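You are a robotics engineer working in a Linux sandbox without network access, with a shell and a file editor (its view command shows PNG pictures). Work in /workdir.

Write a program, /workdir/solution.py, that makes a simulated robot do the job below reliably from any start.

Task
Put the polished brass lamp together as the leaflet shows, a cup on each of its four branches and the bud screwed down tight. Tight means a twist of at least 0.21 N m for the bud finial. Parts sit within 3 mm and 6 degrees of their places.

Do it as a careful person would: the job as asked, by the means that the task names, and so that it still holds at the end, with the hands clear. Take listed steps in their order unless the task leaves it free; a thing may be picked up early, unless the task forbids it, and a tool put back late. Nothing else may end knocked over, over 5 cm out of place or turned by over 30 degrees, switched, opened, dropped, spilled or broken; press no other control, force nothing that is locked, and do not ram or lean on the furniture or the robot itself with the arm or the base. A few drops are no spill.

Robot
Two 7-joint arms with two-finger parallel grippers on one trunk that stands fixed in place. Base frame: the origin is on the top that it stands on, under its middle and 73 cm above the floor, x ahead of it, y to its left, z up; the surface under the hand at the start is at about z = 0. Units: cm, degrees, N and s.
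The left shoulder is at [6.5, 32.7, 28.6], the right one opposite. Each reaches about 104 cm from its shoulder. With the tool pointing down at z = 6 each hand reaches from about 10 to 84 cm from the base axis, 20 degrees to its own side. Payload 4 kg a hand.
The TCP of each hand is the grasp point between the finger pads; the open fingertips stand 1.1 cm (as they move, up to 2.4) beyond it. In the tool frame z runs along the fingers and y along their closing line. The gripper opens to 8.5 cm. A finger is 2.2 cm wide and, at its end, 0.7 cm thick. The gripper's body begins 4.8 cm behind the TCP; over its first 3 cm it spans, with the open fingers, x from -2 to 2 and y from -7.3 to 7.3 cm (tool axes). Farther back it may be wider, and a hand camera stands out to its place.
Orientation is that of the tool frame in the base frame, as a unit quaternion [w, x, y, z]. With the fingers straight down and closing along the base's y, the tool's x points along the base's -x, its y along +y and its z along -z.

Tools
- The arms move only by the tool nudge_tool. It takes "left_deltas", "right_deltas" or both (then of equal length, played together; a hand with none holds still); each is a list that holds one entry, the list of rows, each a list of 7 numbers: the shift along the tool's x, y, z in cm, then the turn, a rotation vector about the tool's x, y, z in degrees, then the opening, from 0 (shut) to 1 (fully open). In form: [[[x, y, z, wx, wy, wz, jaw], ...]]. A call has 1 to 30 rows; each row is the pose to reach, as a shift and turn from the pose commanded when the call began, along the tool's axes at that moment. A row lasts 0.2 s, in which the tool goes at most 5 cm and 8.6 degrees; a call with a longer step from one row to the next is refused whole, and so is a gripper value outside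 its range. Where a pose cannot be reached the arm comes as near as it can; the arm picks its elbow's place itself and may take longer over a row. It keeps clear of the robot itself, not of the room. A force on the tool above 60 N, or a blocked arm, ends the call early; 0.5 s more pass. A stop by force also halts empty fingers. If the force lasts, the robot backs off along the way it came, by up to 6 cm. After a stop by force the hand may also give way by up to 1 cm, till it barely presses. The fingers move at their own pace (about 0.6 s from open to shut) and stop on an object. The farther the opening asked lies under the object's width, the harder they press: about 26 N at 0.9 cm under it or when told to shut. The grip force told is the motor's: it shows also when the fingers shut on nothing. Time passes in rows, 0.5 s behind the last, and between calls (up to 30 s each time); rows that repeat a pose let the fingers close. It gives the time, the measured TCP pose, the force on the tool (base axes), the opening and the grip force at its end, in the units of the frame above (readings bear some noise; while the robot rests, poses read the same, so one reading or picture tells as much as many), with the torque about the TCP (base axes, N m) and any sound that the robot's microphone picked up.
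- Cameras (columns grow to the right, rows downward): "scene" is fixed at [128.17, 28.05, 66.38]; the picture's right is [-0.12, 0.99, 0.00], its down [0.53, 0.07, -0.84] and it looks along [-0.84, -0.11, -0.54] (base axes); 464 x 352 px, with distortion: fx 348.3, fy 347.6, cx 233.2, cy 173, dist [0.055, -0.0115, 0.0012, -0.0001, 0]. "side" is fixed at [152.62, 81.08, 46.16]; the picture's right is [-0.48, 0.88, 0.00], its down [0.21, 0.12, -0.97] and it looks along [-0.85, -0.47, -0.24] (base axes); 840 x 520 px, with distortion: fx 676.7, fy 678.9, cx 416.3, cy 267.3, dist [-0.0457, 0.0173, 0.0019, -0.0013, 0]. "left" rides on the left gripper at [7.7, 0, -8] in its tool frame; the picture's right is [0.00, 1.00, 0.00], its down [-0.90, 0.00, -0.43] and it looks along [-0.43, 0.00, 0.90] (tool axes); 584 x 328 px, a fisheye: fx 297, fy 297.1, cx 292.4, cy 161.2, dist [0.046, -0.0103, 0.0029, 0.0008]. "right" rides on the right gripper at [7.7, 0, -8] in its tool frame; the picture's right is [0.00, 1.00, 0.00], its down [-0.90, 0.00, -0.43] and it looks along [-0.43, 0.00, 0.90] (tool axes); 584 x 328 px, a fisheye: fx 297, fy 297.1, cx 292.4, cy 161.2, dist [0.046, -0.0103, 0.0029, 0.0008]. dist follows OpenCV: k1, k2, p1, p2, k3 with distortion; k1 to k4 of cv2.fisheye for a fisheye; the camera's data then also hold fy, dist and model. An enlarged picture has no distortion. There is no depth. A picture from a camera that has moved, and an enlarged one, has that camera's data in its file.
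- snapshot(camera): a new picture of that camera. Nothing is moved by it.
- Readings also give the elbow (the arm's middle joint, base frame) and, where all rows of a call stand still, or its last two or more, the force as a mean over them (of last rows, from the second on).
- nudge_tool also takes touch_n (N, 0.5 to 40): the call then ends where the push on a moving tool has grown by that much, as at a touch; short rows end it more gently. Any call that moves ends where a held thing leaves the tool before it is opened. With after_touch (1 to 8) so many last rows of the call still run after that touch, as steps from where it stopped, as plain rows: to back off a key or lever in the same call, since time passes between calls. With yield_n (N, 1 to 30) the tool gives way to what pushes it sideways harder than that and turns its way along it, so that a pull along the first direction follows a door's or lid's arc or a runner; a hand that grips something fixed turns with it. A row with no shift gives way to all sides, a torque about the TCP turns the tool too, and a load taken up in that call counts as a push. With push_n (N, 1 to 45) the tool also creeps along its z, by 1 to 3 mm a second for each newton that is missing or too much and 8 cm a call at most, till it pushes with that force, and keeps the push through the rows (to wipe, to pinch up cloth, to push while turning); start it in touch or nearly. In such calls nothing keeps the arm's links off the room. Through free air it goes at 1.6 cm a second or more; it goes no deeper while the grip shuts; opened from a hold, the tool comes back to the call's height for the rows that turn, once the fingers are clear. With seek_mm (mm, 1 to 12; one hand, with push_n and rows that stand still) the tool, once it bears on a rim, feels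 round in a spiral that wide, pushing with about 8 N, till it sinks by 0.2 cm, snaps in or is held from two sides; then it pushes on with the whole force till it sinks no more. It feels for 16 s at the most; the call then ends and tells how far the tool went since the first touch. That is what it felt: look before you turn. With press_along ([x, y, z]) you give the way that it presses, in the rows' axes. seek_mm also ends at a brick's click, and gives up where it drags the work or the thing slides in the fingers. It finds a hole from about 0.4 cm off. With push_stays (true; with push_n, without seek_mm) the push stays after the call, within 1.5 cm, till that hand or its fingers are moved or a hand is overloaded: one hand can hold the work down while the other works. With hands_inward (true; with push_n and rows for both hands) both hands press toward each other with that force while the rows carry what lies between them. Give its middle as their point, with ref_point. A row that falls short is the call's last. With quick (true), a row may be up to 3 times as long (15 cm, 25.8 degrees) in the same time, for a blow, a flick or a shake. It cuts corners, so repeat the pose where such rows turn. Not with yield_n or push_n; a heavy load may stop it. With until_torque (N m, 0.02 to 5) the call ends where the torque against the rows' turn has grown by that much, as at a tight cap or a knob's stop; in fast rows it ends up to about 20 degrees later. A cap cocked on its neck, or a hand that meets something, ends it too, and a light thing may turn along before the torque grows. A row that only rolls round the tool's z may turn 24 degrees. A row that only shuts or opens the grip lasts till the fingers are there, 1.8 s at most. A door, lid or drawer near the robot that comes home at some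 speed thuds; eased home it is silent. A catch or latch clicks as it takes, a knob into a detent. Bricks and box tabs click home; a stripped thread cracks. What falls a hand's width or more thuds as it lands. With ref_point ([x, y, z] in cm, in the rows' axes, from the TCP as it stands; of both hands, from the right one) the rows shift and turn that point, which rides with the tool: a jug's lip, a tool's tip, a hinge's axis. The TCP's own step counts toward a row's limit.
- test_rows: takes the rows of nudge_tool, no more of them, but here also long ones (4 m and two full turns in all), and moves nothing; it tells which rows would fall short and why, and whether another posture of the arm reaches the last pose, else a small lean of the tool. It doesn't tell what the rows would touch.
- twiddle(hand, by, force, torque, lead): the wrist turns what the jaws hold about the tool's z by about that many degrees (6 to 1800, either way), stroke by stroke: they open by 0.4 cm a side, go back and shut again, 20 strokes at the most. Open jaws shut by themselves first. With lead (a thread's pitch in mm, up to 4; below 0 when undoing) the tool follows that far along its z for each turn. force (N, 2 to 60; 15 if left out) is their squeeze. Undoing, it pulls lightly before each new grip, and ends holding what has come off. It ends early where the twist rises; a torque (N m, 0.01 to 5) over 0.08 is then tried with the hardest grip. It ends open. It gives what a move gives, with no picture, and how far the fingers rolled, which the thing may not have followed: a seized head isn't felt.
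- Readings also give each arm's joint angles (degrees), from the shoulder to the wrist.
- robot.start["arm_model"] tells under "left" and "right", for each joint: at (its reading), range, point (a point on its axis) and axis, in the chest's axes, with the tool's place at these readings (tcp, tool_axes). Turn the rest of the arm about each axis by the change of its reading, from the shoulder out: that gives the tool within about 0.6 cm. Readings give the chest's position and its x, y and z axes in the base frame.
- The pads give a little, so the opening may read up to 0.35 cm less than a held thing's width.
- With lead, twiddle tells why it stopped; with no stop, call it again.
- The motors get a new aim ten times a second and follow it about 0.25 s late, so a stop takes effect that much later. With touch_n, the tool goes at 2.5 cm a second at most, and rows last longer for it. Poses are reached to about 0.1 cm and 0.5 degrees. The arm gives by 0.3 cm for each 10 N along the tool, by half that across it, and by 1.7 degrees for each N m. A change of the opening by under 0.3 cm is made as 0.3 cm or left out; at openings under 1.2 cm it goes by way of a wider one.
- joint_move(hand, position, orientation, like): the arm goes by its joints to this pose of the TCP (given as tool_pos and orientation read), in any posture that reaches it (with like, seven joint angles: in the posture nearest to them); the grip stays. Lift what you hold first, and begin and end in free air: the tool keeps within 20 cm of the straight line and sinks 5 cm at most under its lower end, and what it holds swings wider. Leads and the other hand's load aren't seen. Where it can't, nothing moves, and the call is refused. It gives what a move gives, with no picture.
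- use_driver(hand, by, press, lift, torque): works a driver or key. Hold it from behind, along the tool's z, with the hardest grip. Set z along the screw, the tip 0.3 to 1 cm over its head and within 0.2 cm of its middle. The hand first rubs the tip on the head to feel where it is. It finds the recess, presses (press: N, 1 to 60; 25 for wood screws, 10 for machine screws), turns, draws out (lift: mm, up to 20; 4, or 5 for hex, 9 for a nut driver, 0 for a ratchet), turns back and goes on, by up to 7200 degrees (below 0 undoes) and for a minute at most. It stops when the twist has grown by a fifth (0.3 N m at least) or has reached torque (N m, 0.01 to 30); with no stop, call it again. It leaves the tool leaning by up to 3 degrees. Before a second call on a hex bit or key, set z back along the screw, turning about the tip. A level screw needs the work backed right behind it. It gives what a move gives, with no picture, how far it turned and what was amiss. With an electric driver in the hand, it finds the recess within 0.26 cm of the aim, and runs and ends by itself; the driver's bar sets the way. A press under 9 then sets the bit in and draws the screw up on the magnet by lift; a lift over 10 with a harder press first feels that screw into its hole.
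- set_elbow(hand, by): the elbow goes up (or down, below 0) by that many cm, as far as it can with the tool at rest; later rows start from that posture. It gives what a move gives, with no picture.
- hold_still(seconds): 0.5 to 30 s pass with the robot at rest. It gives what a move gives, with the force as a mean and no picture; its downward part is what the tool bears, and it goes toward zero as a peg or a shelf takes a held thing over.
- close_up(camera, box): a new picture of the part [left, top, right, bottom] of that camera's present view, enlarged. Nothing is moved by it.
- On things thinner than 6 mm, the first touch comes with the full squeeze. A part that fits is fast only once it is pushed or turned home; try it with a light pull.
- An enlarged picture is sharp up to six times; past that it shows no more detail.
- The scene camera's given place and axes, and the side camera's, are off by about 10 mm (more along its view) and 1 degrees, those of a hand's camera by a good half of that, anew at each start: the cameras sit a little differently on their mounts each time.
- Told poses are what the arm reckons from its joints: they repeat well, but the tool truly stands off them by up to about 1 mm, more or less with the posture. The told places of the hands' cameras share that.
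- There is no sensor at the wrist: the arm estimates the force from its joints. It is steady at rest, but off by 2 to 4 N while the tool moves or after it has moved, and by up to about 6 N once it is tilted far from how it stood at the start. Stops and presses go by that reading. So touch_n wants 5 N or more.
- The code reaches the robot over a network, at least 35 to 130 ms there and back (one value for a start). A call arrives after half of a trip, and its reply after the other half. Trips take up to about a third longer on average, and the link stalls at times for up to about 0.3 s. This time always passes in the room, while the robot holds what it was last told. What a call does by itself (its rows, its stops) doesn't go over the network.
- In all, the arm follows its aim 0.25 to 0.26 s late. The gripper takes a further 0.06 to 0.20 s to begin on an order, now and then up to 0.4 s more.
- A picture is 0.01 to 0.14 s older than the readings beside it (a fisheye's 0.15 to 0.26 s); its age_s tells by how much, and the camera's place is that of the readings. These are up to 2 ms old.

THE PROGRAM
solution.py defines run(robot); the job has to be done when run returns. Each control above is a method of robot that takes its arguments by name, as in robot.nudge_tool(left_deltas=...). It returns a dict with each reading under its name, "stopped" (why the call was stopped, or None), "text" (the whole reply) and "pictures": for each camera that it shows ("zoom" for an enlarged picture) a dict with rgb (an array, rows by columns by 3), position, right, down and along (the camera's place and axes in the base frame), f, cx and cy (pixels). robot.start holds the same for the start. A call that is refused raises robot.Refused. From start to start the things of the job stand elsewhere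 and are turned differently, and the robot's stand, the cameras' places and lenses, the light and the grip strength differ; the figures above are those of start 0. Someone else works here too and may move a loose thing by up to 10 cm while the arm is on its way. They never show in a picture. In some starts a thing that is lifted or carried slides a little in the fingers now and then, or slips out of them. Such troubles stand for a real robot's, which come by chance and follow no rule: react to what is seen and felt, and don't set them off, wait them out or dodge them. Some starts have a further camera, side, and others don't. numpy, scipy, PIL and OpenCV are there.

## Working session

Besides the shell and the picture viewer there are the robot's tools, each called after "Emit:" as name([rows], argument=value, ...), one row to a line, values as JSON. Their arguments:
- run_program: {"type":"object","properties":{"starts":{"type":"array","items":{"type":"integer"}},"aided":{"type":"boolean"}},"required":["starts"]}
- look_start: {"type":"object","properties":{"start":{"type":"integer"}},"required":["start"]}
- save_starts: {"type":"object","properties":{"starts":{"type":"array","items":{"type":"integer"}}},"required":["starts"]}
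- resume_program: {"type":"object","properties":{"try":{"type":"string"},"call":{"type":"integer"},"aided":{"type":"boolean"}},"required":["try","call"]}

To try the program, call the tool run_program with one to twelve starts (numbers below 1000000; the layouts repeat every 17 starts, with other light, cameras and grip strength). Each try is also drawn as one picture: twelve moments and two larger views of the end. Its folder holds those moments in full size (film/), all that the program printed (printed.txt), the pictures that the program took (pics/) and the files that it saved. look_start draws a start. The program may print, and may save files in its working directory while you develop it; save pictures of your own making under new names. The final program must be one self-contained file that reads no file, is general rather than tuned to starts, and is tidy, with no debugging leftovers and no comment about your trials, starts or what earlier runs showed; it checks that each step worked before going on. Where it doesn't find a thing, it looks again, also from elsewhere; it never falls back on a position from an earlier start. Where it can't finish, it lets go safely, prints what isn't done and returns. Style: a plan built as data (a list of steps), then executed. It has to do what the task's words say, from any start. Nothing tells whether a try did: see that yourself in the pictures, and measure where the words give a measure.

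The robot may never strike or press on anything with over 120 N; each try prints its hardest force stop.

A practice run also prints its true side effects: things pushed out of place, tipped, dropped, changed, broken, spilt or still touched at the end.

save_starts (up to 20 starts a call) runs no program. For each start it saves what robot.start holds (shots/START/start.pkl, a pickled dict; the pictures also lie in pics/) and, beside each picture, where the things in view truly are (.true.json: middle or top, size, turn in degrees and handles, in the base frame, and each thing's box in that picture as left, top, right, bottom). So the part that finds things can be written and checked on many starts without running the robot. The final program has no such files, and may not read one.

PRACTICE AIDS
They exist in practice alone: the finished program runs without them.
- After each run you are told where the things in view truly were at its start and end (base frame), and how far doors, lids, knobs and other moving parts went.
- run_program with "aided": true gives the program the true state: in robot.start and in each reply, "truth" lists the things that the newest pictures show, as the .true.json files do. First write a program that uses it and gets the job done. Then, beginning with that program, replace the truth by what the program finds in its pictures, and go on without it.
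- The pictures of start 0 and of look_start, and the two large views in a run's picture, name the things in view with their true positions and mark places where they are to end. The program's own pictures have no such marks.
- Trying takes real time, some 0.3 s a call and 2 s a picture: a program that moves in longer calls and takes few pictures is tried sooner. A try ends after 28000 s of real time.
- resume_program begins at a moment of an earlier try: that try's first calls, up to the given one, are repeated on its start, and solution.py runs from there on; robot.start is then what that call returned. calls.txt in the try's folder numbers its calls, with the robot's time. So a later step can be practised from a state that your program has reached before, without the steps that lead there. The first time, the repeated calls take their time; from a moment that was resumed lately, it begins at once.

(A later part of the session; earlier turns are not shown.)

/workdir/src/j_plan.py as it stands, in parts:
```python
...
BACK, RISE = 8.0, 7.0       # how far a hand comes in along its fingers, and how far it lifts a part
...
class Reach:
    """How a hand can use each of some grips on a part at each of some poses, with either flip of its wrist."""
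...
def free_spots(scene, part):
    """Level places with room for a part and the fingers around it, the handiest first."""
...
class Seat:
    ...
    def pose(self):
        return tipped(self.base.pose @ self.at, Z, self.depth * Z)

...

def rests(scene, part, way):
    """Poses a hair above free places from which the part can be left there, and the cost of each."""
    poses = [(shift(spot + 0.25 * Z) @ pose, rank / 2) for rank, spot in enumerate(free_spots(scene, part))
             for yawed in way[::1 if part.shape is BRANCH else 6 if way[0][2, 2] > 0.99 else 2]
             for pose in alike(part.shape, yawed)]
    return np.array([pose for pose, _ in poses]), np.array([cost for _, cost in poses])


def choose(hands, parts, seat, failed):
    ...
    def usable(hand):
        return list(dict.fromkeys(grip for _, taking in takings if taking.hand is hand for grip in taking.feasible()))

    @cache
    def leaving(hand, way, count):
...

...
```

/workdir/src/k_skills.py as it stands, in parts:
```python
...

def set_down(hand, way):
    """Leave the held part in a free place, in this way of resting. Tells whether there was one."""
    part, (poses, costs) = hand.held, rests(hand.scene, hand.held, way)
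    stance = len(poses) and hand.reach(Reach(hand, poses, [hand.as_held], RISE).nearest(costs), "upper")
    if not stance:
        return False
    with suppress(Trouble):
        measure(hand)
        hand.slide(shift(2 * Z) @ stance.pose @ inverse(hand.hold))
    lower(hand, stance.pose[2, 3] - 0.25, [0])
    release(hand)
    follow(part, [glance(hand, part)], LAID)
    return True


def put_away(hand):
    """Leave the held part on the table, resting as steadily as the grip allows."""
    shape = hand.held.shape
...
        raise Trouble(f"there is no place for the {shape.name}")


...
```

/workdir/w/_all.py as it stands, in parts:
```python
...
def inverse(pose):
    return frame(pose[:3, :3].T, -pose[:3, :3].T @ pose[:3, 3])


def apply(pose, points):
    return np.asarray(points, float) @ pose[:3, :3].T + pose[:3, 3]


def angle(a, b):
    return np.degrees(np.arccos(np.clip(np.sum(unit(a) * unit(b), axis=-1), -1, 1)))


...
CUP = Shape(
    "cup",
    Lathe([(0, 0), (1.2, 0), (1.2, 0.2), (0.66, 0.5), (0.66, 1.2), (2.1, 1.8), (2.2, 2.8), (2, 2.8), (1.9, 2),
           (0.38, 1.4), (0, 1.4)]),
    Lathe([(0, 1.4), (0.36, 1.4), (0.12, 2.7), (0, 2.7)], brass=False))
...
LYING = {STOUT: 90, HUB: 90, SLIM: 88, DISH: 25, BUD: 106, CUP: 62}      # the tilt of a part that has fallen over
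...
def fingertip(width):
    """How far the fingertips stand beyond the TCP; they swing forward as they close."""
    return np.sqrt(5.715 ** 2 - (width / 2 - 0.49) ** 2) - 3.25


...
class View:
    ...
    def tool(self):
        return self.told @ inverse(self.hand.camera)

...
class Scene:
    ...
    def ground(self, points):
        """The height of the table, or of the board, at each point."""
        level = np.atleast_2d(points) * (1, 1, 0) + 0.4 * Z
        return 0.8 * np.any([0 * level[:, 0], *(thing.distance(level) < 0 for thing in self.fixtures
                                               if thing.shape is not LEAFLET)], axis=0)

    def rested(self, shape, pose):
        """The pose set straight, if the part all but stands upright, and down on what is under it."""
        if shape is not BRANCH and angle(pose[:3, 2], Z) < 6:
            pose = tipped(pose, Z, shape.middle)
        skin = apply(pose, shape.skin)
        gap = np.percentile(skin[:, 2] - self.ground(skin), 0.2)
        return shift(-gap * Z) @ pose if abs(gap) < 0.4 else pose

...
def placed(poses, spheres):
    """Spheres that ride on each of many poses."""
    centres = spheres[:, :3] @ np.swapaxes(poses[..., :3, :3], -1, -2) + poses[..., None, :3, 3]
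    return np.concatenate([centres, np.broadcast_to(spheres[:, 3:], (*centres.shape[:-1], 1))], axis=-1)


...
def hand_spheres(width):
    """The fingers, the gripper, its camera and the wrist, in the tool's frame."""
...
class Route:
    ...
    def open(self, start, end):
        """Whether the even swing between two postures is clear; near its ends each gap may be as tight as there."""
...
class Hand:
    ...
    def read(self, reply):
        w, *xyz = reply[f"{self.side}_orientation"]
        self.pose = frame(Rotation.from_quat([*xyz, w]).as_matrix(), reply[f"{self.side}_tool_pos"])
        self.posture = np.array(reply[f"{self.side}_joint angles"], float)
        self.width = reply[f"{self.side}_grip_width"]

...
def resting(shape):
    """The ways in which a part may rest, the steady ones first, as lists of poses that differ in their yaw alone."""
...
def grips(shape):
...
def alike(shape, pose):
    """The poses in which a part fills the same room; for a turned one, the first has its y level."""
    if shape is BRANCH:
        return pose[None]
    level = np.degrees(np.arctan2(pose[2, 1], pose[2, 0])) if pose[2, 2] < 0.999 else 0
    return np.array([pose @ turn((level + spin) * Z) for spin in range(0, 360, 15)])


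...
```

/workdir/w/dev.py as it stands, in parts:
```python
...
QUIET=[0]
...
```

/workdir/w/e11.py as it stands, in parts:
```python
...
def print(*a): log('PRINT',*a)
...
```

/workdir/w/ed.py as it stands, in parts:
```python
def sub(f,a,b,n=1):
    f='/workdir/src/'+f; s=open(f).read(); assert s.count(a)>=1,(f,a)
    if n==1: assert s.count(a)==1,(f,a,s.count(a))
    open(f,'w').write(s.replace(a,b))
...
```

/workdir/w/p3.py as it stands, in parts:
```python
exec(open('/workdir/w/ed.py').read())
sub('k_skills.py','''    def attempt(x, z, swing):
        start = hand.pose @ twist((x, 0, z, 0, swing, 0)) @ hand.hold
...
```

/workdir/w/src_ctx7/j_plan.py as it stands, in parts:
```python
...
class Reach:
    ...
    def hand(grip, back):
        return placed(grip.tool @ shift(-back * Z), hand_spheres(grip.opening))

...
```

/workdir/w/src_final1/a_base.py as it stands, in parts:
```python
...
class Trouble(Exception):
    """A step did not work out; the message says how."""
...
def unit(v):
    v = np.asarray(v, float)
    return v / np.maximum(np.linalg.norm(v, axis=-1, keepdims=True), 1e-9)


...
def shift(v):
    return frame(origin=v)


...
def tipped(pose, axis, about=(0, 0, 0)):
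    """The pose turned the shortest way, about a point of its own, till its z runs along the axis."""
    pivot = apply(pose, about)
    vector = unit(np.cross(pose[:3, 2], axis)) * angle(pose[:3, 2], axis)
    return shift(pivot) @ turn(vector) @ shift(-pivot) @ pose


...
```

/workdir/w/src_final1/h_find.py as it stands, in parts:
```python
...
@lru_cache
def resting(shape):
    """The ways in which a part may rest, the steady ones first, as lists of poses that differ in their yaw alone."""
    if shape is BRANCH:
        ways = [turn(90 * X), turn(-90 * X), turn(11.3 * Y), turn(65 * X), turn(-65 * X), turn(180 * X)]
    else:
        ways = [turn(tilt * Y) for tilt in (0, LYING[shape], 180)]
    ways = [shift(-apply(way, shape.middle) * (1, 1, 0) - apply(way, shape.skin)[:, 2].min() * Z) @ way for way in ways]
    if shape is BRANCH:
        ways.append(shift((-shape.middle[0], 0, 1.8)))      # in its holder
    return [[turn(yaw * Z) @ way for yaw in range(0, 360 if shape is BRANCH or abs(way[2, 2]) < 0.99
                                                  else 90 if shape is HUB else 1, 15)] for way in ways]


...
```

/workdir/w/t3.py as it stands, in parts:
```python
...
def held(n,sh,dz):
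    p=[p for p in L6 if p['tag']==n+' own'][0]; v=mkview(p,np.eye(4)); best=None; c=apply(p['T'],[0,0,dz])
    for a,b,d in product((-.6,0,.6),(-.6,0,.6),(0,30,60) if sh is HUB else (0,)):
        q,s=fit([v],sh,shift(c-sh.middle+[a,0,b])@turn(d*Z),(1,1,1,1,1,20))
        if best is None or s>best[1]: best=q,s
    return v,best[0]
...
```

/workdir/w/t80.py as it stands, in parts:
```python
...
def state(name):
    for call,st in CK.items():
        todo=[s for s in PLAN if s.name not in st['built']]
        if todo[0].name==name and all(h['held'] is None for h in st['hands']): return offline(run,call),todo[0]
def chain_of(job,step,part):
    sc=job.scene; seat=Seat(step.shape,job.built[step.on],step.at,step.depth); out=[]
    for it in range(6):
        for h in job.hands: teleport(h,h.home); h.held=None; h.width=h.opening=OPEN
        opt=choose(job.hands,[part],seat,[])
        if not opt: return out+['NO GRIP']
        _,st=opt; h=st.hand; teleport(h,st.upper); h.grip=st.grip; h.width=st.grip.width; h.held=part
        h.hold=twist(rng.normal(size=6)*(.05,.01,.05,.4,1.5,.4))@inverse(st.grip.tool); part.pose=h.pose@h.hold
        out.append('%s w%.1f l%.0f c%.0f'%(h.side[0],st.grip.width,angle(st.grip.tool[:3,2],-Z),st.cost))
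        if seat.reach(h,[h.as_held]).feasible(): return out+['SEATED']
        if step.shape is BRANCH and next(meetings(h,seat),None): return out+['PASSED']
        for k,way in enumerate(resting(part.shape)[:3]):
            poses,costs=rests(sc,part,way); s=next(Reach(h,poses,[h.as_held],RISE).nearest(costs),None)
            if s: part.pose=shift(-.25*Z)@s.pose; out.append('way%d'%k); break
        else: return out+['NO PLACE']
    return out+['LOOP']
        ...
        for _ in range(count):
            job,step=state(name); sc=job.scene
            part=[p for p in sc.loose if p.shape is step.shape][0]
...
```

```bash
cd /workdir; cat > w/t81.py <<'EOF'
exec(open('w/dev.py').read()); QUIET[0]=1
sh=CUP; R=resting(sh)
for g in grips(sh):
    if g.width>3 or g.opening<3.9: continue
    lean=angle(g.tool[:3,2],-Z)
    if lean<100: continue
    local=apply(inverse(g.tool),0.1*Z); out=[]
    for way in (R[2][0],R[1][0]):
        best_=[]
        for p in alike(sh,way):
            s=placed(p@g.tool,hand_spheres(g.width)); k=(s[:,2]-s[:,3]).argmin(); best_.append(((s[:,2]-s[:,3]).min().round(2),hand_spheres(g.width)[k].round(1).tolist(),round(angle((p@g.tool)[:3,2],-Z))))
        out.append(max(best_))
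    print('lean %.0f'%lean,'depth %.2f off %.2f'%(fingertip(g.width)-local[2],local[0]),'cam',g.tool[2,0].round(1),'cost %.1f'%g.cost,out)
EOF
OMP_NUM_THREADS=1 python w/t81.py | sed 's/np.float64//g'
```

```text
lean 105 depth 1.50 off 0.00 cam 1.0 cost 5.6 [((-4.22), [7.6, 0.0, -9.2, 2.2], 75), ((-0.74), [-1.1, -1.9, 2.4, 0.0], 43)]
lean 105 depth 1.50 off 0.00 cam -1.0 cost 5.6 [((-0.3), [-3.8, 0.0, -9.0, 1.9], 75), ((-0.74), [1.1, 1.2, 2.4, 0.0], 43)]
lean 105 depth 1.50 off 0.45 cam 1.0 cost 6.1 [((-3.79), [7.6, 0.0, -9.2, 2.2], 75), ((-1.05), [-1.1, -1.9, 2.4, 0.0], 43)]
lean 105 depth 1.50 off -0.45 cam -1.0 cost 6.1 [((0.13), [-3.8, 0.0, -9.0, 1.9], 75), ((-1.05), [1.1, 1.2, 2.4, 0.0], 43)]
lean 105 depth 0.90 off 0.00 cam 1.0 cost 6.6 [((-4.07), [7.6, 0.0, -9.2, 2.2], 75), ((-0.3), [-1.1, -1.9, 2.4, 0.0], 43)]
lean 105 depth 0.90 off 0.00 cam -1.0 cost 6.6 [((-0.15), [-3.8, 0.0, -9.0, 1.9], 75), ((-0.3), [1.1, 1.2, 2.4, 0.0], 43)]
lean 105 depth 0.90 off 0.45 cam 1.0 cost 7.1 [((-3.63), [7.6, 0.0, -9.2, 2.2], 75), ((-0.61), [-1.1, -1.9, 2.4, 0.0], 43)]
lean 105 depth 0.90 off -0.45 cam -1.0 cost 7.1 [((0.29), [-3.8, 0.0, -9.0, 1.9], 75), ((-0.61), [1.1, 1.2, 2.4, 0.0], 43)]
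lean 105 depth 0.55 off -0.00 cam 1.0 cost 7.2 [((-3.98), [7.6, 0.0, -9.2, 2.2], 75), ((-0.05), [-1.1, -1.9, 2.4, 0.0], 43)]
lean 105 depth 0.55 off 0.00 cam -1.0 cost 7.2 [((-0.06), [-3.8, 0.0, -9.0, 1.9], 75), ((-0.05), [1.1, 1.2, 2.4, 0.0], 43)]
lean 105 depth 0.55 off 0.45 cam 1.0 cost 7.7 [((-3.54), [7.6, 0.0, -9.2, 2.2], 75), ((-0.35), [-1.1, -1.9, 2.4, 0.0], 43)]
lean 105 depth 0.55 off -0.45 cam -1.0 cost 7.7 [((0.38), [-3.8, 0.0, -9.0, 1.9], 75), ((-0.35), [1.1, 1.2, 2.4, 0.0], 43)]
lean 105 depth 0.30 off -0.00 cam 1.0 cost 7.6 [((-3.91), [7.6, 0.0, -9.2, 2.2], 75), ((0.14), [-1.1, -1.9, 2.4, 0.0], 43)]
lean 105 depth 0.30 off 0.00 cam -1.0 cost 7.6 [((0.01), [-3.8, 0.0, -9.0, 1.9], 75), ((0.14), [1.1, 1.2, 2.4, 0.0], 43)]
lean 105 depth 0.30 off 0.45 cam 1.0 cost 8.1 [((-3.48), [7.6, 0.0, -9.2, 2.2], 75), ((-0.17), [-1.1, -1.9, 2.4, 0.0], 43)]
lean 105 depth 0.30 off -0.45 cam -1.0 cost 8.1 [((0.44), [-3.8, 0.0, -9.0, 1.9], 75), ((-0.17), [1.1, 1.2, 2.4, 0.0], 43)]
lean 120 depth 1.50 off 0.45 cam 0.9 cost 6.5 [((-0.63), [7.6, 0.0, -9.2, 2.2], 60), ((-1.0), [-1.1, -1.2, 2.4, 0.0], 58)]
lean 120 depth 1.50 off -0.45 cam -0.9 cost 6.5 [((1.39), [-1.1, 1.2, 2.4, 0.0], 60), ((-2.56), [7.6, 0.0, -9.2, 2.2], 58)]
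lean 120 depth 0.90 off 0.00 cam 0.9 cost 7.0 [((-0.72), [7.6, 0.0, -9.2, 2.2], 60), ((-0.3), [-1.1, -1.2, 2.4, 0.0], 58)]
lean 120 depth 0.90 off -0.00 cam -0.9 cost 7.0 [((1.3), [-1.1, 1.2, 2.4, 0.0], 60), ((-1.86), [7.6, 0.0, -9.2, 2.2], 58)]
lean 120 depth 0.90 off 0.45 cam 0.9 cost 7.5 [((-0.33), [7.6, 0.0, -9.2, 2.2], 60), ((-0.68), [-1.1, -1.2, 2.4, 0.0], 58)]
lean 120 depth 0.90 off -0.45 cam -0.9 cost 7.5 [((1.69), [-1.1, 1.2, 2.4, 0.0], 60), ((-2.24), [7.6, 0.0, -9.2, 2.2], 58)]
lean 120 depth 0.55 off 0.00 cam 0.9 cost 7.6 [((-0.55), [7.6, 0.0, -9.2, 2.2], 60), ((-0.12), [-1.1, -1.2, 2.4, 0.0], 58)]
lean 120 depth 0.55 off 0.00 cam -0.9 cost 7.6 [((1.47), [-1.1, 1.2, 2.4, 0.0], 60), ((-1.67), [7.6, 0.0, -9.2, 2.2], 58)]
lean 120 depth 0.55 off 0.45 cam 0.9 cost 8.0 [((-0.16), [7.6, 0.0, -9.2, 2.2], 60), ((-0.5), [-1.1, -1.2, 2.4, 0.0], 58)]
lean 120 depth 0.55 off -0.45 cam -0.9 cost 8.0 [((1.86), [-1.1, 1.2, 2.4, 0.0], 60), ((-2.05), [7.6, 0.0, -9.2, 2.2], 58)]
lean 120 depth 0.30 off 0.00 cam 0.9 cost 8.0 [((-0.42), [7.6, 0.0, -9.2, 2.2], 60), ((0.01), [-1.1, -1.2, 2.4, 0.0], 58)]
lean 120 depth 0.30 off -0.00 cam -0.9 cost 8.0 [((1.6), [-1.1, 1.2, 2.4, 0.0], 60), ((-1.54), [7.6, 0.0, -9.2, 2.2], 58)]
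lean 120 depth 0.30 off 0.45 cam 0.9 cost 8.4 [((-0.03), [7.6, 0.0, -9.2, 2.2], 60), ((-0.37), [-1.1, -1.2, 2.4, 0.0], 58)]
lean 120 depth 0.30 off -0.45 cam -0.9 cost 8.4 [((1.99), [-1.1, 1.2, 2.4, 0.0], 60), ((-1.92), [7.6, 0.0, -9.2, 2.2], 58)]
lean 135 depth 1.50 off 0.45 cam 0.7 cost 6.8 [((1.18), [1.1, 1.9, 2.4, 0.0], 45), ((-1.96), [-3.8, 0.0, -9.0, 1.9], 73)]
lean 135 depth 1.50 off -0.45 cam -0.7 cost 6.8 [((1.18), [-1.1, 1.2, 2.4, 0.0], 45), ((-5.83), [7.6, 0.0, -9.2, 2.2], 73)]
lean 135 depth 0.90 off -0.00 cam 0.7 cost 7.4 [((1.29), [1.1, 1.9, 2.4, 0.0], 45), ((-1.35), [-3.8, 0.0, -9.0, 1.9], 73)]
lean 135 depth 0.90 off 0.00 cam -0.7 cost 7.4 [((1.29), [-1.1, 1.2, 2.4, 0.0], 45), ((-5.23), [7.6, 0.0, -9.2, 2.2], 73)]
lean 135 depth 0.90 off 0.45 cam 0.7 cost 7.8 [((1.6), [1.1, 1.9, 2.4, 0.0], 45), ((-1.78), [-3.8, 0.0, -9.0, 1.9], 73)]
lean 135 depth 0.90 off -0.45 cam -0.7 cost 7.8 [((1.6), [-1.1, 1.2, 2.4, 0.0], 45), ((-5.66), [7.6, 0.0, -9.2, 2.2], 73)]
lean 135 depth 0.55 off -0.00 cam 0.7 cost 8.0 [((1.53), [1.1, 1.9, 2.4, 0.0], 45), ((-1.25), [-3.8, 0.0, -9.0, 1.9], 73)]
lean 135 depth 0.55 off 0.00 cam -0.7 cost 8.0 [((1.53), [-1.1, 1.2, 2.4, 0.0], 45), ((-5.12), [7.6, 0.0, -9.2, 2.2], 73)]
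lean 135 depth 0.55 off -0.45 cam 0.7 cost 8.4 [((1.22), [1.1, 1.9, 2.4, 0.0], 45), ((-0.82), [-3.8, 0.0, -9.0, 1.9], 73)]
lean 135 depth 0.55 off 0.45 cam -0.7 cost 8.4 [((1.22), [-1.1, 1.2, 2.4, 0.0], 45), ((-4.69), [7.6, 0.0, -9.2, 2.2], 73)]
lean 135 depth 0.55 off 0.45 cam 0.7 cost 8.4 [((1.85), [1.1, 1.9, 2.4, 0.0], 45), ((-1.68), [-3.8, 0.0, -9.0, 1.9], 73)]
lean 135 depth 0.55 off -0.45 cam -0.7 cost 8.4 [((1.85), [-1.1, 1.2, 2.4, 0.0], 45), ((-5.56), [7.6, 0.0, -9.2, 2.2], 73)]
lean 135 depth 0.30 off -0.00 cam 0.7 cost 8.4 [((1.71), [1.1, 1.9, 2.4, 0.0], 45), ((-1.18), [-3.8, 0.0, -9.0, 1.9], 73)]
lean 135 depth 0.30 off 0.00 cam -0.7 cost 8.4 [((1.71), [-1.1, 1.2, 2.4, 0.0], 45), ((-5.05), [7.6, 0.0, -9.2, 2.2], 73)]
lean 135 depth 0.30 off -0.45 cam 0.7 cost 8.8 [((1.39), [1.1, 1.9, 2.4, 0.0], 45), ((-0.75), [-3.8, 0.0, -9.0, 1.9], 73)]
lean 135 depth 0.30 off 0.45 cam -0.7 cost 8.8 [((1.39), [-1.1, 1.2, 2.4, 0.0], 45), ((-4.62), [7.6, 0.0, -9.2, 2.2], 73)]
lean 135 depth 0.30 off 0.45 cam 0.7 cost 8.8 [((2.03), [1.1, 1.9, 2.4, 0.0], 45), ((-1.61), [-3.8, 0.0, -9.0, 1.9], 73)]
lean 135 depth 0.30 off -0.45 cam -0.7 cost 8.8 [((2.03), [-1.1, 1.2, 2.4, 0.0], 45), ((-5.48), [7.6, 0.0, -9.2, 2.2], 73)]
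```

```bash
cd /workdir; cat w/e12.py; echo ------; cat w/e13.py; echo ------; cat w/e14.py; echo -----; sed -n 122,213p src/h_find.py
```

```text
def go(robot,side,q):
    tool=Arm(side).forward(np.array(q,float))[1]; x,y,z,w=Rotation.from_matrix(tool[:3,:3]).as_quat().tolist()
    return robot.joint_move(hand=side,position=tool[:3,3].tolist(),orientation=[w,x,y,z],like=list(map(float,q)))
def run(robot):
    robot,job=_job(robot)
    job.hands[0].park()
    go(robot,'right',[36,10,-2,85,-20,60,54]); go(robot,'right',[16,31,-32,114,-26,49,113]); go(robot,'right',[-13,43,-67,118,-6,43,152])
    r=go(robot,'right',[-32,40,-1,75,-20,90,103]); log(r['text'])
------
def run(robot):
    robot,job=_job(robot)
    try:
        hands=job.hands; bud=job.built['bud']; foot=job.built['foot']
        upright = [grip for grip in grips(BUD) if grip.tool[2, 2] < -0.999 and abs(grip.tool[0, 3]) < 0.1 and grip.width > 3]
        stance = at_lamp(hands, bud, upright, 0); hand=stance.hand; eye=hand.other
        come_in(stance, bud, ALOFT); hand.grip=stance.grip
        claimed=Balls(np.concatenate([chain(bud.middle+6*Z,bud.middle+16*Z,11,3),hand.arm.links(hand.posture)]),3)
        tools=viewpoints(eye,apply(foot.pose,16*Z),(62,74),28,(0,30,-30))
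        log('eye',eye.visit(tools,0,[claimed]))
        def see():
            v=[whole_lamp(eye)]; follow(foot,v,FLAT); follow_crown(v,job.scene,range(-40,48,8)); v.append(eye.look(bud.middle,10))
            v=register(v,foot); p=locate(bud,v,(.1,.1,.4,1,1,1))
            if p is not None: bud.pose=p
        see()
        todo=[.3,.3,.35,.4,.45,.5,.6,.7,.85,1.0]
        for k in range(16):
            reply=robot.twiddle(hand=hand.side,by=1800,force=20,torque=todo[0],lead=1.5); hand.read(reply); hand.aim,hand.settled=hand.pose,False
            if reply['stopped']: todo.pop(0); see(); _save()
            if not todo or len(todo)<10 and (not reply['stopped'] or reply['fingers rolled']>100 and len(todo)<9): break
    except Exception: log(traceback.format_exc()[-1500:])
    _save()
import traceback
def print(*a): log('PRINT',*a)
------
def run(robot):
    robot,job=_job(robot)
    try:
        TAG[0]='survey'; job.survey(); log('found',[(p.shape.name,p.middle.round(1).tolist(),round(angle(p.pose[:3,2],Z)),p.sure) for p in job.scene.loose])
        log('foot',_pp(job.scene.lamp[0].pose),[untwist(h.mount).round(2) for h in job.hands])
    except Exception: log(traceback.format_exc()[-1500:])
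    _save(); log('real',_tm.time()-_T0,'cpu',_tm.process_time())
import traceback
def print(*a): log('PRINT',*a)
-----
        self.view, self.eye, self.low = view, view.pose[:3, 3], low
        self.values = chart(view, values, self.HEIGHT, low, size, self.CELL)

    def cells(self, points):
        flat = points + (points - self.eye) * (points[..., 2:] - self.HEIGHT) / (self.eye[2] - points[..., 2:])
        return np.rint((flat[..., :2] - self.low) / self.CELL).astype(int)

    def stencil(self, shape, pose):
        """The cells that a part covers, and the corner at which this patch begins."""
        cells = self.cells(apply(pose, shape.skin))
        corner = cells.min(0) - 2
        patch = np.zeros((cells.max(0) - corner + 3)[::-1], np.uint8)
        patch[cells[:, 1] - corner[1], cells[:, 0] - corner[0]] = 1
        return cv2.morphologyEx(patch, cv2.MORPH_CLOSE, np.ones((2, 2), np.uint8)), corner

    def window(self, corner, size):
        return cv2.warpAffine(self.values, np.c_[np.eye(2), -corner], tuple(map(int, size)), flags=cv2.INTER_NEAREST)

    def gains(self, shape, pose, span):
        """The brass less the bare ground that a part would cover, in square cm, for shifts of so many cells."""
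        patch, corner = self.stencil(shape, pose)
        window = self.window(corner - span, np.add(patch.shape[::-1], 2 * span))
        return cv2.matchTemplate(window, np.float32(patch), cv2.TM_CCORR) * self.CELL ** 2

    def erase(self, shape, pose):
        patch, corner = self.stencil(shape, pose)
        mask = cv2.warpAffine(cv2.dilate(patch, np.ones((4, 4), np.uint8)), np.c_[np.eye(2), corner],
                              self.values.shape[::-1], flags=cv2.INTER_NEAREST)
        self.values[mask > 0] = 0


def explain(sightings, spot, shapes, screens):
    """For each kind of part that might be the brass at this spot: its score, its pose and its edges' support."""
    guesses = []
    for shape in shapes:
        span = int(shape.radius / Sighting.CELL)
        for way in resting(shape):
            tried = []
            for pose in way:
                pose = shift(spot) @ pose
                _, gain, _, cell = cv2.minMaxLoc(sum(sighting.gains(shape, pose, span) for sighting in sightings))
                tried.append((gain, shape, shift(np.r_[np.subtract(cell, span), 0] * Sighting.CELL) @ pose))
            tried.sort(key=lambda entry: -entry[0])
            guesses += [tried[0], *[entry for entry in tried if angle(entry[2][:3, 0], tried[0][2][:3, 0]) > 50][:1]]
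    guesses.sort(key=lambda entry: -entry[0])
    most, views, found = guesses[0][0], [s.view for s in sightings], {}
    for gain, shape, pose in guesses[:14]:
        if gain > max(0.6 * most, 1):
            pose, support = fit(views, shape, pose, (0.6, 0.6, 0.4, 12, 12, 12), COARSE, screens)
            pose = by_sockets(views, pose, screens) if shape is HUB else pose
            score = sum(s.gains(shape, pose, 0)[0, 0] for s in sightings) / most + 2 * support
            score -= 0.35 * (pose[2, 2] < -0.9)     # a part seldom stands on its head
            if score > found.get(shape, [0])[0]:
                found[shape] = score, pose, support
    return found


def find_parts(views, scene, wanted, screens, middle=WORKSPACE.mean(0), size=np.ptp(WORKSPACE, axis=0)):
    """Those of the wanted parts that the views show in a region, behind or beside the screens."""
    cell, found = Sighting.CELL, []
    low, size = middle[:2] - size[:2] / 2, (size[:2] / cell).astype(int)
    sightings = [Sighting(view, low, size, screens) for view in views]
    y, x = np.indices(size[::-1]) * cell + low[::-1, None, None]
    steep = [np.hypot(x - s.eye[0], y - s.eye[1]) < 1.4 * s.eye[2] for s in sightings]
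    untried = scene.table.distance(x, y) < 0
    for _ in range(2 * len(wanted) + 8):
        brass = untried * cv2.GaussianBlur(sum(near * ramp(cv2.blur(s.values, (2, 2)), 0.3, 1)
                                               for s, near in zip(sightings, steep)), (0, 0), 0.5 / cell)
        _, strength, _, (i, j) = cv2.minMaxLoc(brass)
        if strength < 0.3:
            break
        spot = np.array([x[j, i], y[j, i], 0])
        spot[2] = scene.ground(spot)[0]
        worth = [near[j, i] * abs(s.window(np.array([i, j]) - 15, (30, 30))).mean() / np.linalg.norm(s.eye - spot)
                 for s, near in zip(sightings, steep)]
        clearest = [sightings[k] for k in np.argsort(worth)[::-1][:4] if worth[k] > 0.2 * max(worth)]
        kinds = explain(clearest, spot, dict.fromkeys(wanted), screens) if clearest else {}
        kinds = {shape: entry for shape, entry in kinds.items() if entry[2] > 0.22}
        untried &= np.hypot(x - spot[0], y - spot[1]) > 1.2
        if kinds:
            found.append({shape: (score * min(strength, 1.2), pose, len(clearest) > 1 and support > 0.35)
                          for shape, (score, pose, support) in kinds.items()})
            shape = max(kinds, key=lambda kind: kinds[kind][0])
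            for sighting in sightings:
                sighting.erase(shape, kinds[shape][1])
    scores = np.array([[kinds.get(shape, [0])[0] for shape in wanted] for kinds in found]).reshape(-1, len(wanted))
    chosen = [(wanted[k], *found[n][wanted[k]]) for n, k in zip(*linear_sum_assignment(scores, maximize=True))
              if scores[n, k] > 0]
    return [Thing(shape, scene.rested(shape, pose), sure=plain and pose[2, 2] > 0.95)
            for shape, _, pose, plain in chosen]
```

```bash
cd /workdir; cat src/i_survey.py; sed -n 1,92p src/h_find.py
```

```text
# --------------------------------------------------------------------------------------------------- survey

# Where the left camera stands and what it looks at; the right one does the same in the mirror.
STATIONS = [((52, 28, 55), (58, 30, 0)), ((32, 32, 55), (24, 32, 0)), ((30, 14, 55), (-4, 14, 0))]
FURTHER = [((45, 0, 55), (50, -5, 0)), ((40, 55, 55), (45, 60, 0)), ((25, 58, 55), (0, 55, 0)),
           ((62, 10, 50), (30, 10, 0)), ((65, 35, 55), (80, 35, 0))]


def look_over(hand, stations):
    """Wide views from those of the stations that the hand can reach."""
    views = []
    for station in stations:
        eye, target = np.multiply(station, (1, hand.arm.outward, 1))
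        hand.other.park()
        if hand.visit([hand.looking(target, eye - target, np.linalg.norm(eye - target), X)]):
            views.append(hand.panorama())
    return views


def viewpoints(hand, target, slants, distance=31, pans=(0,), screens=()):
    """Poses of the tool, in front of the post, from which its camera has a free view of the target."""
    tools = np.array([
        hand.looking(target, bearing(azimuth, slant), distance, bearing(azimuth + roll, 90) + 0.1 * Z, pan)
        for azimuth, slant, roll, pan in product(range(0, 360, 20), slants, range(90, 271, 45), pans)])
    rays = np.linspace((tools @ hand.camera)[:, :3, 3], target, int(distance / 2) + 1, axis=1)
    rays = np.concatenate([rays, np.full((*rays.shape[:2], 1), 2)], axis=-1)
    inward = (tools[:, :3, 3] - WRIST * tools[:, :3, 2] - hand.arm.shoulder) * (1, -hand.arm.outward, 0)
    return tools[(clearance(rays[:, :-5], hand.scene.things()) > 0) & (clearance(rays[:, :-3], screens) > 0)
                 & (inward[:, 0] > 0.4 * inward[:, 1])]


def parallax(hand, tools, target, eye):
    """The angles at the target between an eye and the hand's camera at each pose of the tool."""
    return angle((tools @ hand.camera)[..., :3, 3] - target, eye - target)


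def look_around(hand, target, count, slants=(25, 45)):
    """Views of a place from sides and with rolls that differ as much as the arm allows."""
    hand.other.park()
    tools, views = viewpoints(hand, target, slants), []
    likeness = np.zeros(len(tools))
    while len(views) < count and hand.visit(tools, likeness):
        views.append(hand.look(target, 30))
        likeness += 6 * ramp(parallax(hand, tools, target, hand.eye), 45, 15)
        if count > 2:
            likeness += 4 * ramp(angle(tools[:, :3, 0], hand.pose[:3, 0]), 70, 0)
    return views


def sight_pads(hand, views):
    """Where the middles of the open fingers' pads are in the camera's frame."""
    own, tool = [view for view in views if view.hand is hand], inverse(hand.camera @ hand.mount)

    def attempt(start):
        x, support = adjust(lambda x: [(view, PADS, tool @ twist(x + start), []) for view in own], ASKEW, NEAR + FINE)
        return tool @ twist(x + start), support

    return apply(best(attempt(np.r_[0.25 * way, 0, 0, 0]) for way in (0 * Y, Y, -Y, Z, -Z))[0], PAD_MIDDLES)


def calibrate(views, foot, hands):
    """Correct the cameras' mounts and the foot's place so that they suit the views. Tells whether the views agree."""
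    axis, showing = np.array([Z, 19 * Z]), [view for view in views if view.holds(view.pixels(foot.pose[:3, 3]))]
    fits = [(view, *fit([view], FOOT, foot.pose, (1.5, 1.5, 1.5, 2, 2, 0.1), WIDE + NEAR)) for view in showing]
    seen = [(view, apply(inverse(view.pose) @ pose, axis)) for view, pose, support in fits if support > 0.33]

    def misfits(x, pads):
        """The misfits of the foot's axis in each view, of the pads and of the mounts, in units of their leeway."""
        mounts = dict(zip(hands, (twist(x[:6]), twist(x[6:12]))))
        return np.concatenate([
            *((apply(inverse(view.told @ mounts[view.hand]), axis + x[12:] @ (X, Y)) - points) / (0.1, 0.1, 0.3)
              for view, points in seen),
            *((apply(inverse(hand.camera @ mounts[hand]), PAD_MIDDLES) - points) / (0.02, 0.02, 0.05)
              for hand, points in zip(hands, pads)),
            x[:12].reshape(4, 3) / (0.6, 0.6, 0.9)])

    def solve(x, pads):
        x = least_squares(lambda x: misfits(x, pads).ravel(), x, loss="soft_l1", f_scale=2).x
        hands[0].mount, hands[1].mount, foot.pose = twist(x[:6]), twist(x[6:12]), shift(x[12:] @ (X, Y))
        return x

    x = solve(np.r_[np.zeros(12), foot.pose[:2, 3]], [])
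    x = solve(x, [sight_pads(hand, views) for hand in hands])
    agreeing = np.sum(abs(misfits(x, [])[:2 * len(seen)]).reshape(-1, 6).max(1) < 5)
    log('      calibrated', agreeing, len(seen), len(showing), x.round(2))  #DEV
    foot.sure = bool(seen) and seen[-1][0] is views[-1]
    return agreeing >= max(len(showing) - 2, 8)


def inspect(hands, target, slants=(20, 35)):
    """Two views of a place, by the empty hand that gets there most easily."""
    def awkwardness(hand):
        costs = hand.postures(viewpoints(hand, target, slants), [*hand.scene.things(), hand.other.parked()])[1]
        return np.minimum(np.sort(costs)[:30], 9).mean() - (abs(hand.posture - hand.home).max() > 12)

    hand = min((hand for hand in hands if not hand.held), key=awkwardness)
    hand.prepare(OPEN)
    return look_around(hand, target, 2, slants)


def review(hands, point):
    """Look closely at the loose parts around a point and find them anew. Tells whether they were all there."""
    scene, target, held = hands[0].scene, point * (1, 1, 0) + 2 * Z, [hand.held for hand in hands]
    near = [part for part in scene.loose if np.linalg.norm(part.middle - target) < 11 and part not in held]
    views = inspect(hands, target)
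    if len(views) < 2:
        return False
    found = find_parts(views, scene, [part.shape for part in near], scene.things(*near), target, np.full(2, 32))
    if len(found) < len(near):
        return False
    for k, part in enumerate(found):
        if np.linalg.norm(part.middle - target) < 9:
            part.sure = True
        else:       # at the rim of the views, what was seen well before is better
            found[k] = next((old for old in near if old.sure and old.shape is part.shape
                             and np.linalg.norm(old.middle - part.middle) < 1), part)
    scene.loose = [part for part in scene.loose if part not in near] + found
    return True


def follow_crown(views, scene):
    """Correct how the hub with its branches is turned. Tells whether they were seen."""
    hub = next(thing for thing in scene.lamp if thing.shape is HUB)
    crown, screens = merged(hub, hub.riders), scene.things(hub, *hub.riders, *scene.fixtures)
    pose, support = best(fit(views, crown, hub.pose @ turn(yaw * Z), (0.1, 0.1, 0.05, 0.3, 0.3, 6), COARSE, screens)
                         for yaw in range(-40, 48, 8))
    log('      crown', untwist(inverse(hub.pose) @ pose).round(2), 'support %.2f' % support, 'v', views[-1].n)  #DEV
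    if support > SEEN:
        hub.move(pose if hub.riders else by_sockets(views, pose, screens))
    return support > SEEN


def find_lamp(hands):
    """Find the lamp anew, from above its height."""
    scene, foot = hands[0].scene, hands[0].scene.lamp[0]
    for hand in hands:
        hand.rise(36)
    scene.floor, column, views = HIGH, scene.column().shape, []
    for stations in (STATIONS[1:] + FURTHER[:1], FURTHER[1:]):
        views += [view for hand in hands if not hand.held for view in look_over(hand, stations)]
        starts = [foot.pose, *(Overhead(views).places(FOOT, np.array([-1, -1, 0, 1]), [0]) if views else [])]
        pose, support = best(fit(seeing(views, Thing(FOOT, start)), column, start, FLAT, WIDE + NEAR[1:], scene.stand)
                             for start in starts)
        log('      lamp support %.2f' % support, _pp(pose))  #DEV
        if support > 0.8 * SEEN:
            foot.move(pose)
            scene.floor, foot.sure = LOW, True
            for hub in foot.riders[1:2]:
                foot.sure = follow_crown(inspect(hands, hub.middle, (35, 50)), scene)
            return
    raise Trouble("the lamp was not found again")


def first_look(hand):
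    """Wide views from the stations, by which the camera's colours are also set right."""
    hand.mount, hand.gains = np.eye(4), np.ones(3)
    views = look_over(hand, STATIONS)
    if not views:
        raise Trouble(f"the {hand.side} camera has no view of the table")
    hand.gains = white_balance(views)
    for view in views:
        view.develop()
    return views


def get_bearings(hands):
    """Find the table, the foot, the leaflet and the boards, and how the cameras sit. Gives the views."""
    scene = hands[0].scene

    def lay_out(least):
        found, scene.table = find_fixtures(views, scene.stand, least)
        if len(found) == 4:
            scene.lamp, scene.fixtures = found[:1], found[1:]
        return len(found) == 4

    for hand in hands:
        hand.rise(36)
    scene.floor = HIGH
    views = [view for hand in hands for view in first_look(hand)]
    if not lay_out(0.4 * SEEN):
        views += [view for hand in hands for view in look_over(hand, FURTHER)]
        if not lay_out(0.4 * SEEN):
            raise Trouble("the foot, the leaflet and the boards were not all found")
    foot, scene.floor = scene.lamp[0], FOOT.height
    for thing in (foot, *scene.fixtures):
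        thing.berth = 2
    close_views = [view for hand in hands[::-1] for view in look_around(hand, apply(foot.pose, 11 * Z), 4)]
    if not any(calibrate(views + close_views, foot, hands) for _ in range(2)) or not lay_out(0.8 * SEEN):
        raise Trouble("the views do not agree")
    scene.lamp, foot.berth = [foot], BERTH
    for thing, berth in zip(scene.fixtures, (BERTH, GRAZE, GRAZE)):
        thing.pose, _ = fit(seeing(views, thing), thing.shape, thing.pose, FLAT, NEAR[:2], scene.things(thing))
        thing.berth = berth
    return views + close_views


def find_loose(hands, wanted, views=()):
    """Find the parts that are still wanted. If some are missing, look from further places and doubt the rest."""
    scene, views, held = hands[0].scene, list(views), [hand.held for hand in hands if hand.held]
    for stations in ([] if views else STATIONS, FURTHER):
        views += [view for hand in hands if not hand.held for view in look_over(hand, stations)]
        found = find_parts(views, scene, wanted, scene.things(*scene.loose))
        scene.loose = held + found
        if len(found) == len(wanted):
            return
    scene.lamp[0].sure = False
    for thing, again in product(scene.fixtures, find_fixtures(views, scene.stand)[0]):
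        if again.shape is thing.shape and np.linalg.norm(again.middle - thing.middle) > 1:
            thing.pose = again.pose


# -------------------------------------------------------------------------------------------------- finding

FLAT = (2, 2, 0.02, 0.1, 0.1, 8)     # the leeway of a thing that stands on the table
WIDE = (2.5, 1.6, 1, 0.6, 0.35)
WOOD = (158, 113, 82)                # the table's colour in a picture that is neither dark nor tinted


def chart(view, layer, height, low, size, cell):
    """A layer of a view as it would lie on a level plane; columns run along x and rows along y."""
    plane = np.array([(cell, 0, low[0]), (0, cell, low[1]), (0, 0, height), (0, 0, 1)])
    lens = np.array([(view.f, 0, view.centre[0]), (0, view.f, view.centre[1]), (0, 0, 1)])
    return cv2.warpPerspective(layer, lens @ (inverse(view.pose) @ plane)[:3], tuple(map(int, size)),
                               flags=cv2.WARP_INVERSE_MAP | cv2.INTER_LINEAR)


def white_balance(views):
    """Gains of red, green and blue that give the table in front of the post the colour of its wood."""
    colours = np.concatenate([chart(view, view.rgb, 0, (0, -35), (45, 70), 1) for view in views]).reshape(-1, 3) + 1.0
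    colours = colours[colours[:, 1] > 0.5 * np.percentile(colours[:, 1], 80)]
    hues = np.diff(np.log(colours), axis=1)
    rarity = abs(hues - np.median(hues, axis=0)).max(1)
    gains = WOOD / np.median(colours[rarity <= np.median(rarity)], axis=0)
    return gains / min(gains[1], 1)


class Overhead:
    """The table from above: how often the views show wood, red, white or brass at each spot."""
    CELL = 0.5

    def __init__(self, views):
        size, self.votes = (WORKSPACE[1] - WORKSPACE[0])[:2] / self.CELL, 0
        for view in views:
            red, green, blue = tints(view.rgb)
            white = (abs(green) < 0.12) & (abs(blue) < 0.15) & (red > 150)
            layers = [(abs(green + 0.33) < 0.14) & (abs(blue + 0.3) < 0.14) & (red > 45),
                      (blue - green > 0.45) & (red > 50), white, (blue < -0.55) & (red > 45)]
            self.votes += chart(view, np.dstack(layers).astype(np.float32), 0.8, WORKSPACE[0], size, self.CELL)

    def places(self, shape, worth, yaws, depth=np.inf):
        """Likely poses, the best first, of a footprint whose colours have this worth, and the opposite around it."""
        values = np.float32(self.votes @ worth / (self.votes @ np.abs(worth) + 0.5))
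        steps = np.arange(-60, 61) * self.CELL
        grid, found = np.dstack([*np.meshgrid(steps, steps), np.full((121, 121), 0.15)]), []
        for yaw in yaws:
            points = apply(turn(-yaw * Z), grid)
            distance = shape.distance(points)
            inside, around = ((low < distance) & (distance <= high) & (points[..., 0] < depth)
                              for low, high in ((-np.inf, 0.05), (0.5, 3)))
            scores = cv2.filter2D(values, -1, np.float32(inside / inside.sum() - around / around.sum()),
                                  borderType=cv2.BORDER_CONSTANT)
            _, score, _, cell = cv2.minMaxLoc(scores)
            found.append((score, shift(WORKSPACE[0] + np.r_[cell, 0] * self.CELL) @ turn(yaw * Z)))
        found.sort(key=lambda entry: -entry[0])
        poses = []
        for score, pose in found:
            if score > max(0.6, 0.88 * found[0][0]) and not any(close(pose, other, 6, 6) for other in poses):
                poses.append(pose)
        return poses[:8]

    def table(self):
        """The outline of the table, as far as it was seen."""
        wood = cv2.morphologyEx(np.uint8(self.votes[..., 0] > 0.5), cv2.MORPH_OPEN, np.ones((9, 9), np.uint8))
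        largest = max(cv2.findContours(wood, cv2.RETR_EXTERNAL, cv2.CHAIN_APPROX_SIMPLE)[0], key=cv2.contourArea)
        return Outline(cv2.convexHull(largest)[:, 0] * self.CELL + WORKSPACE[0, :2])

    def clear(self, thing):
        """Count what a thing covers as bare table."""
        y, x = np.indices(self.votes.shape[:2]) * self.CELL
        self.votes[thing.distance(WORKSPACE[0] + np.dstack([x, y, 0 * x + 0.15])) < 1] = (1, 0, 0, 0)


def seeing(views, thing):
    return [view for view in views if view.holds(view.pixels(thing.middle), -thing.shape.radius * 5)]


def find_fixtures(views, screens, least=0.8 * SEEN):
    """The foot, the leaflet and the boards, as far as they have this support, and the table's outline."""
    plan, found = Overhead(views), []
    for shape, worth, yaws, depth in ((FOOT, (-1, -1, 0, 1), [0], np.inf),
                                      (LEAFLET, (-1, -1, 1, 0), range(0, 360, 4), 6),
                                      (PARTS_BOARD, (-1, 1, 0, 0), range(0, 180, 4), np.inf),
                                      (BRANCH_BOARD, (-1, 1, 0, 0), range(0, 360, 4), np.inf)):
        fits = [fit(seeing(views, Thing(shape, pose)), shape, pose, FLAT, WIDE, screens + found)
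                for pose in plan.places(shape, np.array(worth), yaws, depth)]
        log('      fixture', shape.name, np.sort([support for _, support in fits])[::-1].round(2))  #DEV
        if fits and best(fits)[1] > least:
            found.append(Thing(shape, best(fits)[0]))
            plan.clear(found[-1])
    return found, plan.table()


@lru_cache
```

```bash
cd /workdir; cat > w/p9.py <<'EOF'
exec(open('w/ed.py').read())
f='h_find.py'
sub(f,'def resting(shape):','def resting(shape, steeper=0):')
sub(f,'(0, LYING[shape], 180)','(0, LYING[shape] + steeper, 180)')
f='j_plan.py'
sub(f,'''def rests(scene, part, way):
    """Poses a hair above free places from which the part can be left there, and the cost of each."""
''','''def rests(scene, part, rank):
    """Poses just above free places from which a part settles into one of its ways of resting, and the cost of each."""
    way = resting(part.shape, 16 * (part.shape is CUP))[rank]       # a cup is laid rim first, to leave the hand room
''')
sub(f,'''    poses = [(shift(spot + 0.25 * Z) @ pose, rank / 2) for rank, spot in enumerate(free_spots(scene, part))''','''    poses = [(shift(spot + 0.25 * Z) @ pose, k / 2) for k, spot in enumerate(free_spots(scene, part))''')
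sub(f,'''    def leaving(hand, way, count):
        return Reach(hand, rests(scene, parts[0], resting(shape)[way])[0][:count], usable(hand), RISE)''','''    def leaving(hand, rank, count):
        return Reach(hand, rests(scene, parts[0], rank)[0][:count], usable(hand), RISE)''')
f='k_skills.py'
sub(f,'''def set_down(hand, way):
    """Leave the held part in a free place, in this way of resting. Tells whether there was one."""
    part, (poses, costs) = hand.held, rests(hand.scene, hand.held, way)''','''def set_down(hand, rank):
    """Leave the held part in a free place, in its first, second or third way of resting. Tells whether it could."""
    part, (poses, costs) = hand.held, rests(hand.scene, hand.held, rank)''')
sub(f,'''    shape = hand.held.shape
    if not any(set_down(hand, way) for way in resting(shape)[:3]):
        raise Trouble(f"there is no place for the {shape.name}")''','''    hand.grip.cost += 1     # so that a grip that leads nowhere is not taken over and over
    if not any(set_down(hand, rank) for rank in range(3)):
        raise Trouble(f"there is no place for the {hand.held.shape.name}")''')
EOF
python w/p9.py && sed -i 's/for k,way in enumerate(resting(part.shape)\[:3\]):/for k in range(3):/; s/rests(sc,part,way)/rests(sc,part,k)/' w/t80.py && python - <<'EOF'
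s=open('/workdir/w/t80.py').read()
s=s.replace("out.append('way%d'%k); break","out.append('way%d'%k); st.grip.cost+=1; part.pose=sc.rested(CUP,shift(-.3*Z)@tipped(part.pose,unit(part.pose[:3,2]*(1,1,0))*np.sin(np.radians(62))+Z*np.cos(np.radians(62)),CUP.middle)) if k==1 and part.shape is CUP else part.pose; part.pose=shift((sc.ground(part.middle)[0]-apply(part.pose,part.shape.skin)[:,2].min())*Z)@part.pose; break")
s=s.replace("job,step=state(name); sc=job.scene","grips.cache_clear(); job,step=state(name); sc=job.scene")
open('/workdir/w/t80.py','w').write(s)
EOF
grep -n "def tipped" -A8 src/a_base.py
(OMP_NUM_THREADS=1 timeout 560 python w/t80.py 030_start102 "cup 4" 2 10 > w/o1.txt 2>&1 &
OMP_NUM_THREADS=1 timeout 560 python w/t80.py 030_start103 "cup 1" 2 10 > w/o2.txt 2>&1; wait); cat w/o1.txt w/o2.txt | sed "s/'//g"
```

```text
80:def tipped(pose, axis, about=(0, 0, 0)):
81-    """The pose turned the shortest way, about a point of its own, till its z runs along the axis."""
82-    pivot = apply(pose, about)
83-    vector = unit(np.cross(pose[:3, 2], axis)) * angle(pose[:3, 2], axis)
84-    return shift(pivot) @ turn(vector) @ shift(-pivot) @ pose
85-
86-
87-def between(a, b, step, degrees):
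88-    """Poses on the straight way from a (left out) to b."""
cup 4 way 2 [ 51. -16.   0.] [l w2.4 l120 c30, way1, l w4.3 l0 c2, SEATED] 4s
cup 4 way 2 [28. 25.  0.] [l w2.4 l120 c30, way1, l w4.3 l0 c2, SEATED] 4s
cup 4 way 2 [53. -8.  0.] [l w2.4 l120 c30, way1, l w4.3 l0 c2, SEATED] 4s
cup 4 way 2 [24. 23.  0.] [l w2.4 l120 c30, way1, l w4.3 l0 c2, SEATED] 4s
cup 4 way 2 [ 48. -14.   0.] [l w2.4 l120 c29, way1, l w4.3 l0 c2, SEATED] 4s
cup 4 way 2 [56. -0.  0.] [l w2.4 l120 c30, way1, l w4.3 l0 c2, SEATED] 4s
cup 4 way 2 [21. 18.  0.] [l w2.4 l120 c30, way1, l w4.3 l30 c3, SEATED] 4s
cup 4 way 2 [50. 32.  1.] [l w2.4 l120 c30, way1, l w4.3 l15 c2, SEATED] 4s
cup 4 way 2 [54. 31.  1.] [l w2.4 l120 c30, way1, l w4.3 l15 c2, SEATED] 4s
cup 4 way 2 [29. 27.  0.] [l w2.4 l120 c30, way1, l w4.3 l0 c2, SEATED] 4s
cup 1 way 2 [49. 16.  0.] [l w2.4 l120 c30, way1, l w4.3 l15 c3, SEATED] 4s
cup 1 way 2 [43. 27.  0.] [l w2.4 l120 c30, way1, l w4.3 l0 c2, SEATED] 4s
cup 1 way 2 [ 36. -24.   1.] [l w2.4 l120 c30, way1, l w4.3 l15 c3, SEATED] 4s
cup 1 way 2 [41. 32.  0.] [l w2.4 l120 c30, way1, l w4.3 l0 c2, SEATED] 4s
cup 1 way 2 [65. 33.  0.] [l w2.4 l120 c30, way1, l w4.3 l15 c3, SEATED] 4s
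cup 1 way 2 [37. -5.  0.] [l w2.4 l120 c30, way1, l w4.3 l15 c3, SEATED] 4s
cup 1 way 2 [59.  9.  0.] [l w2.4 l120 c30, way1, l w4.3 l15 c3, SEATED] 4s
cup 1 way 2 [ 38. -29.   1.] [l w2.4 l120 c30, way1, l w4.3 l15 c2, SEATED] 4s
cup 1 way 2 [ 35. -22.   1.] [l w2.4 l135 c30, way1, l w4.3 l0 c2, SEATED] 4s
cup 1 way 2 [64.  4.  0.] [l w2.4 l120 c29, way1, l w4.3 l15 c3, SEATED] 4s
```

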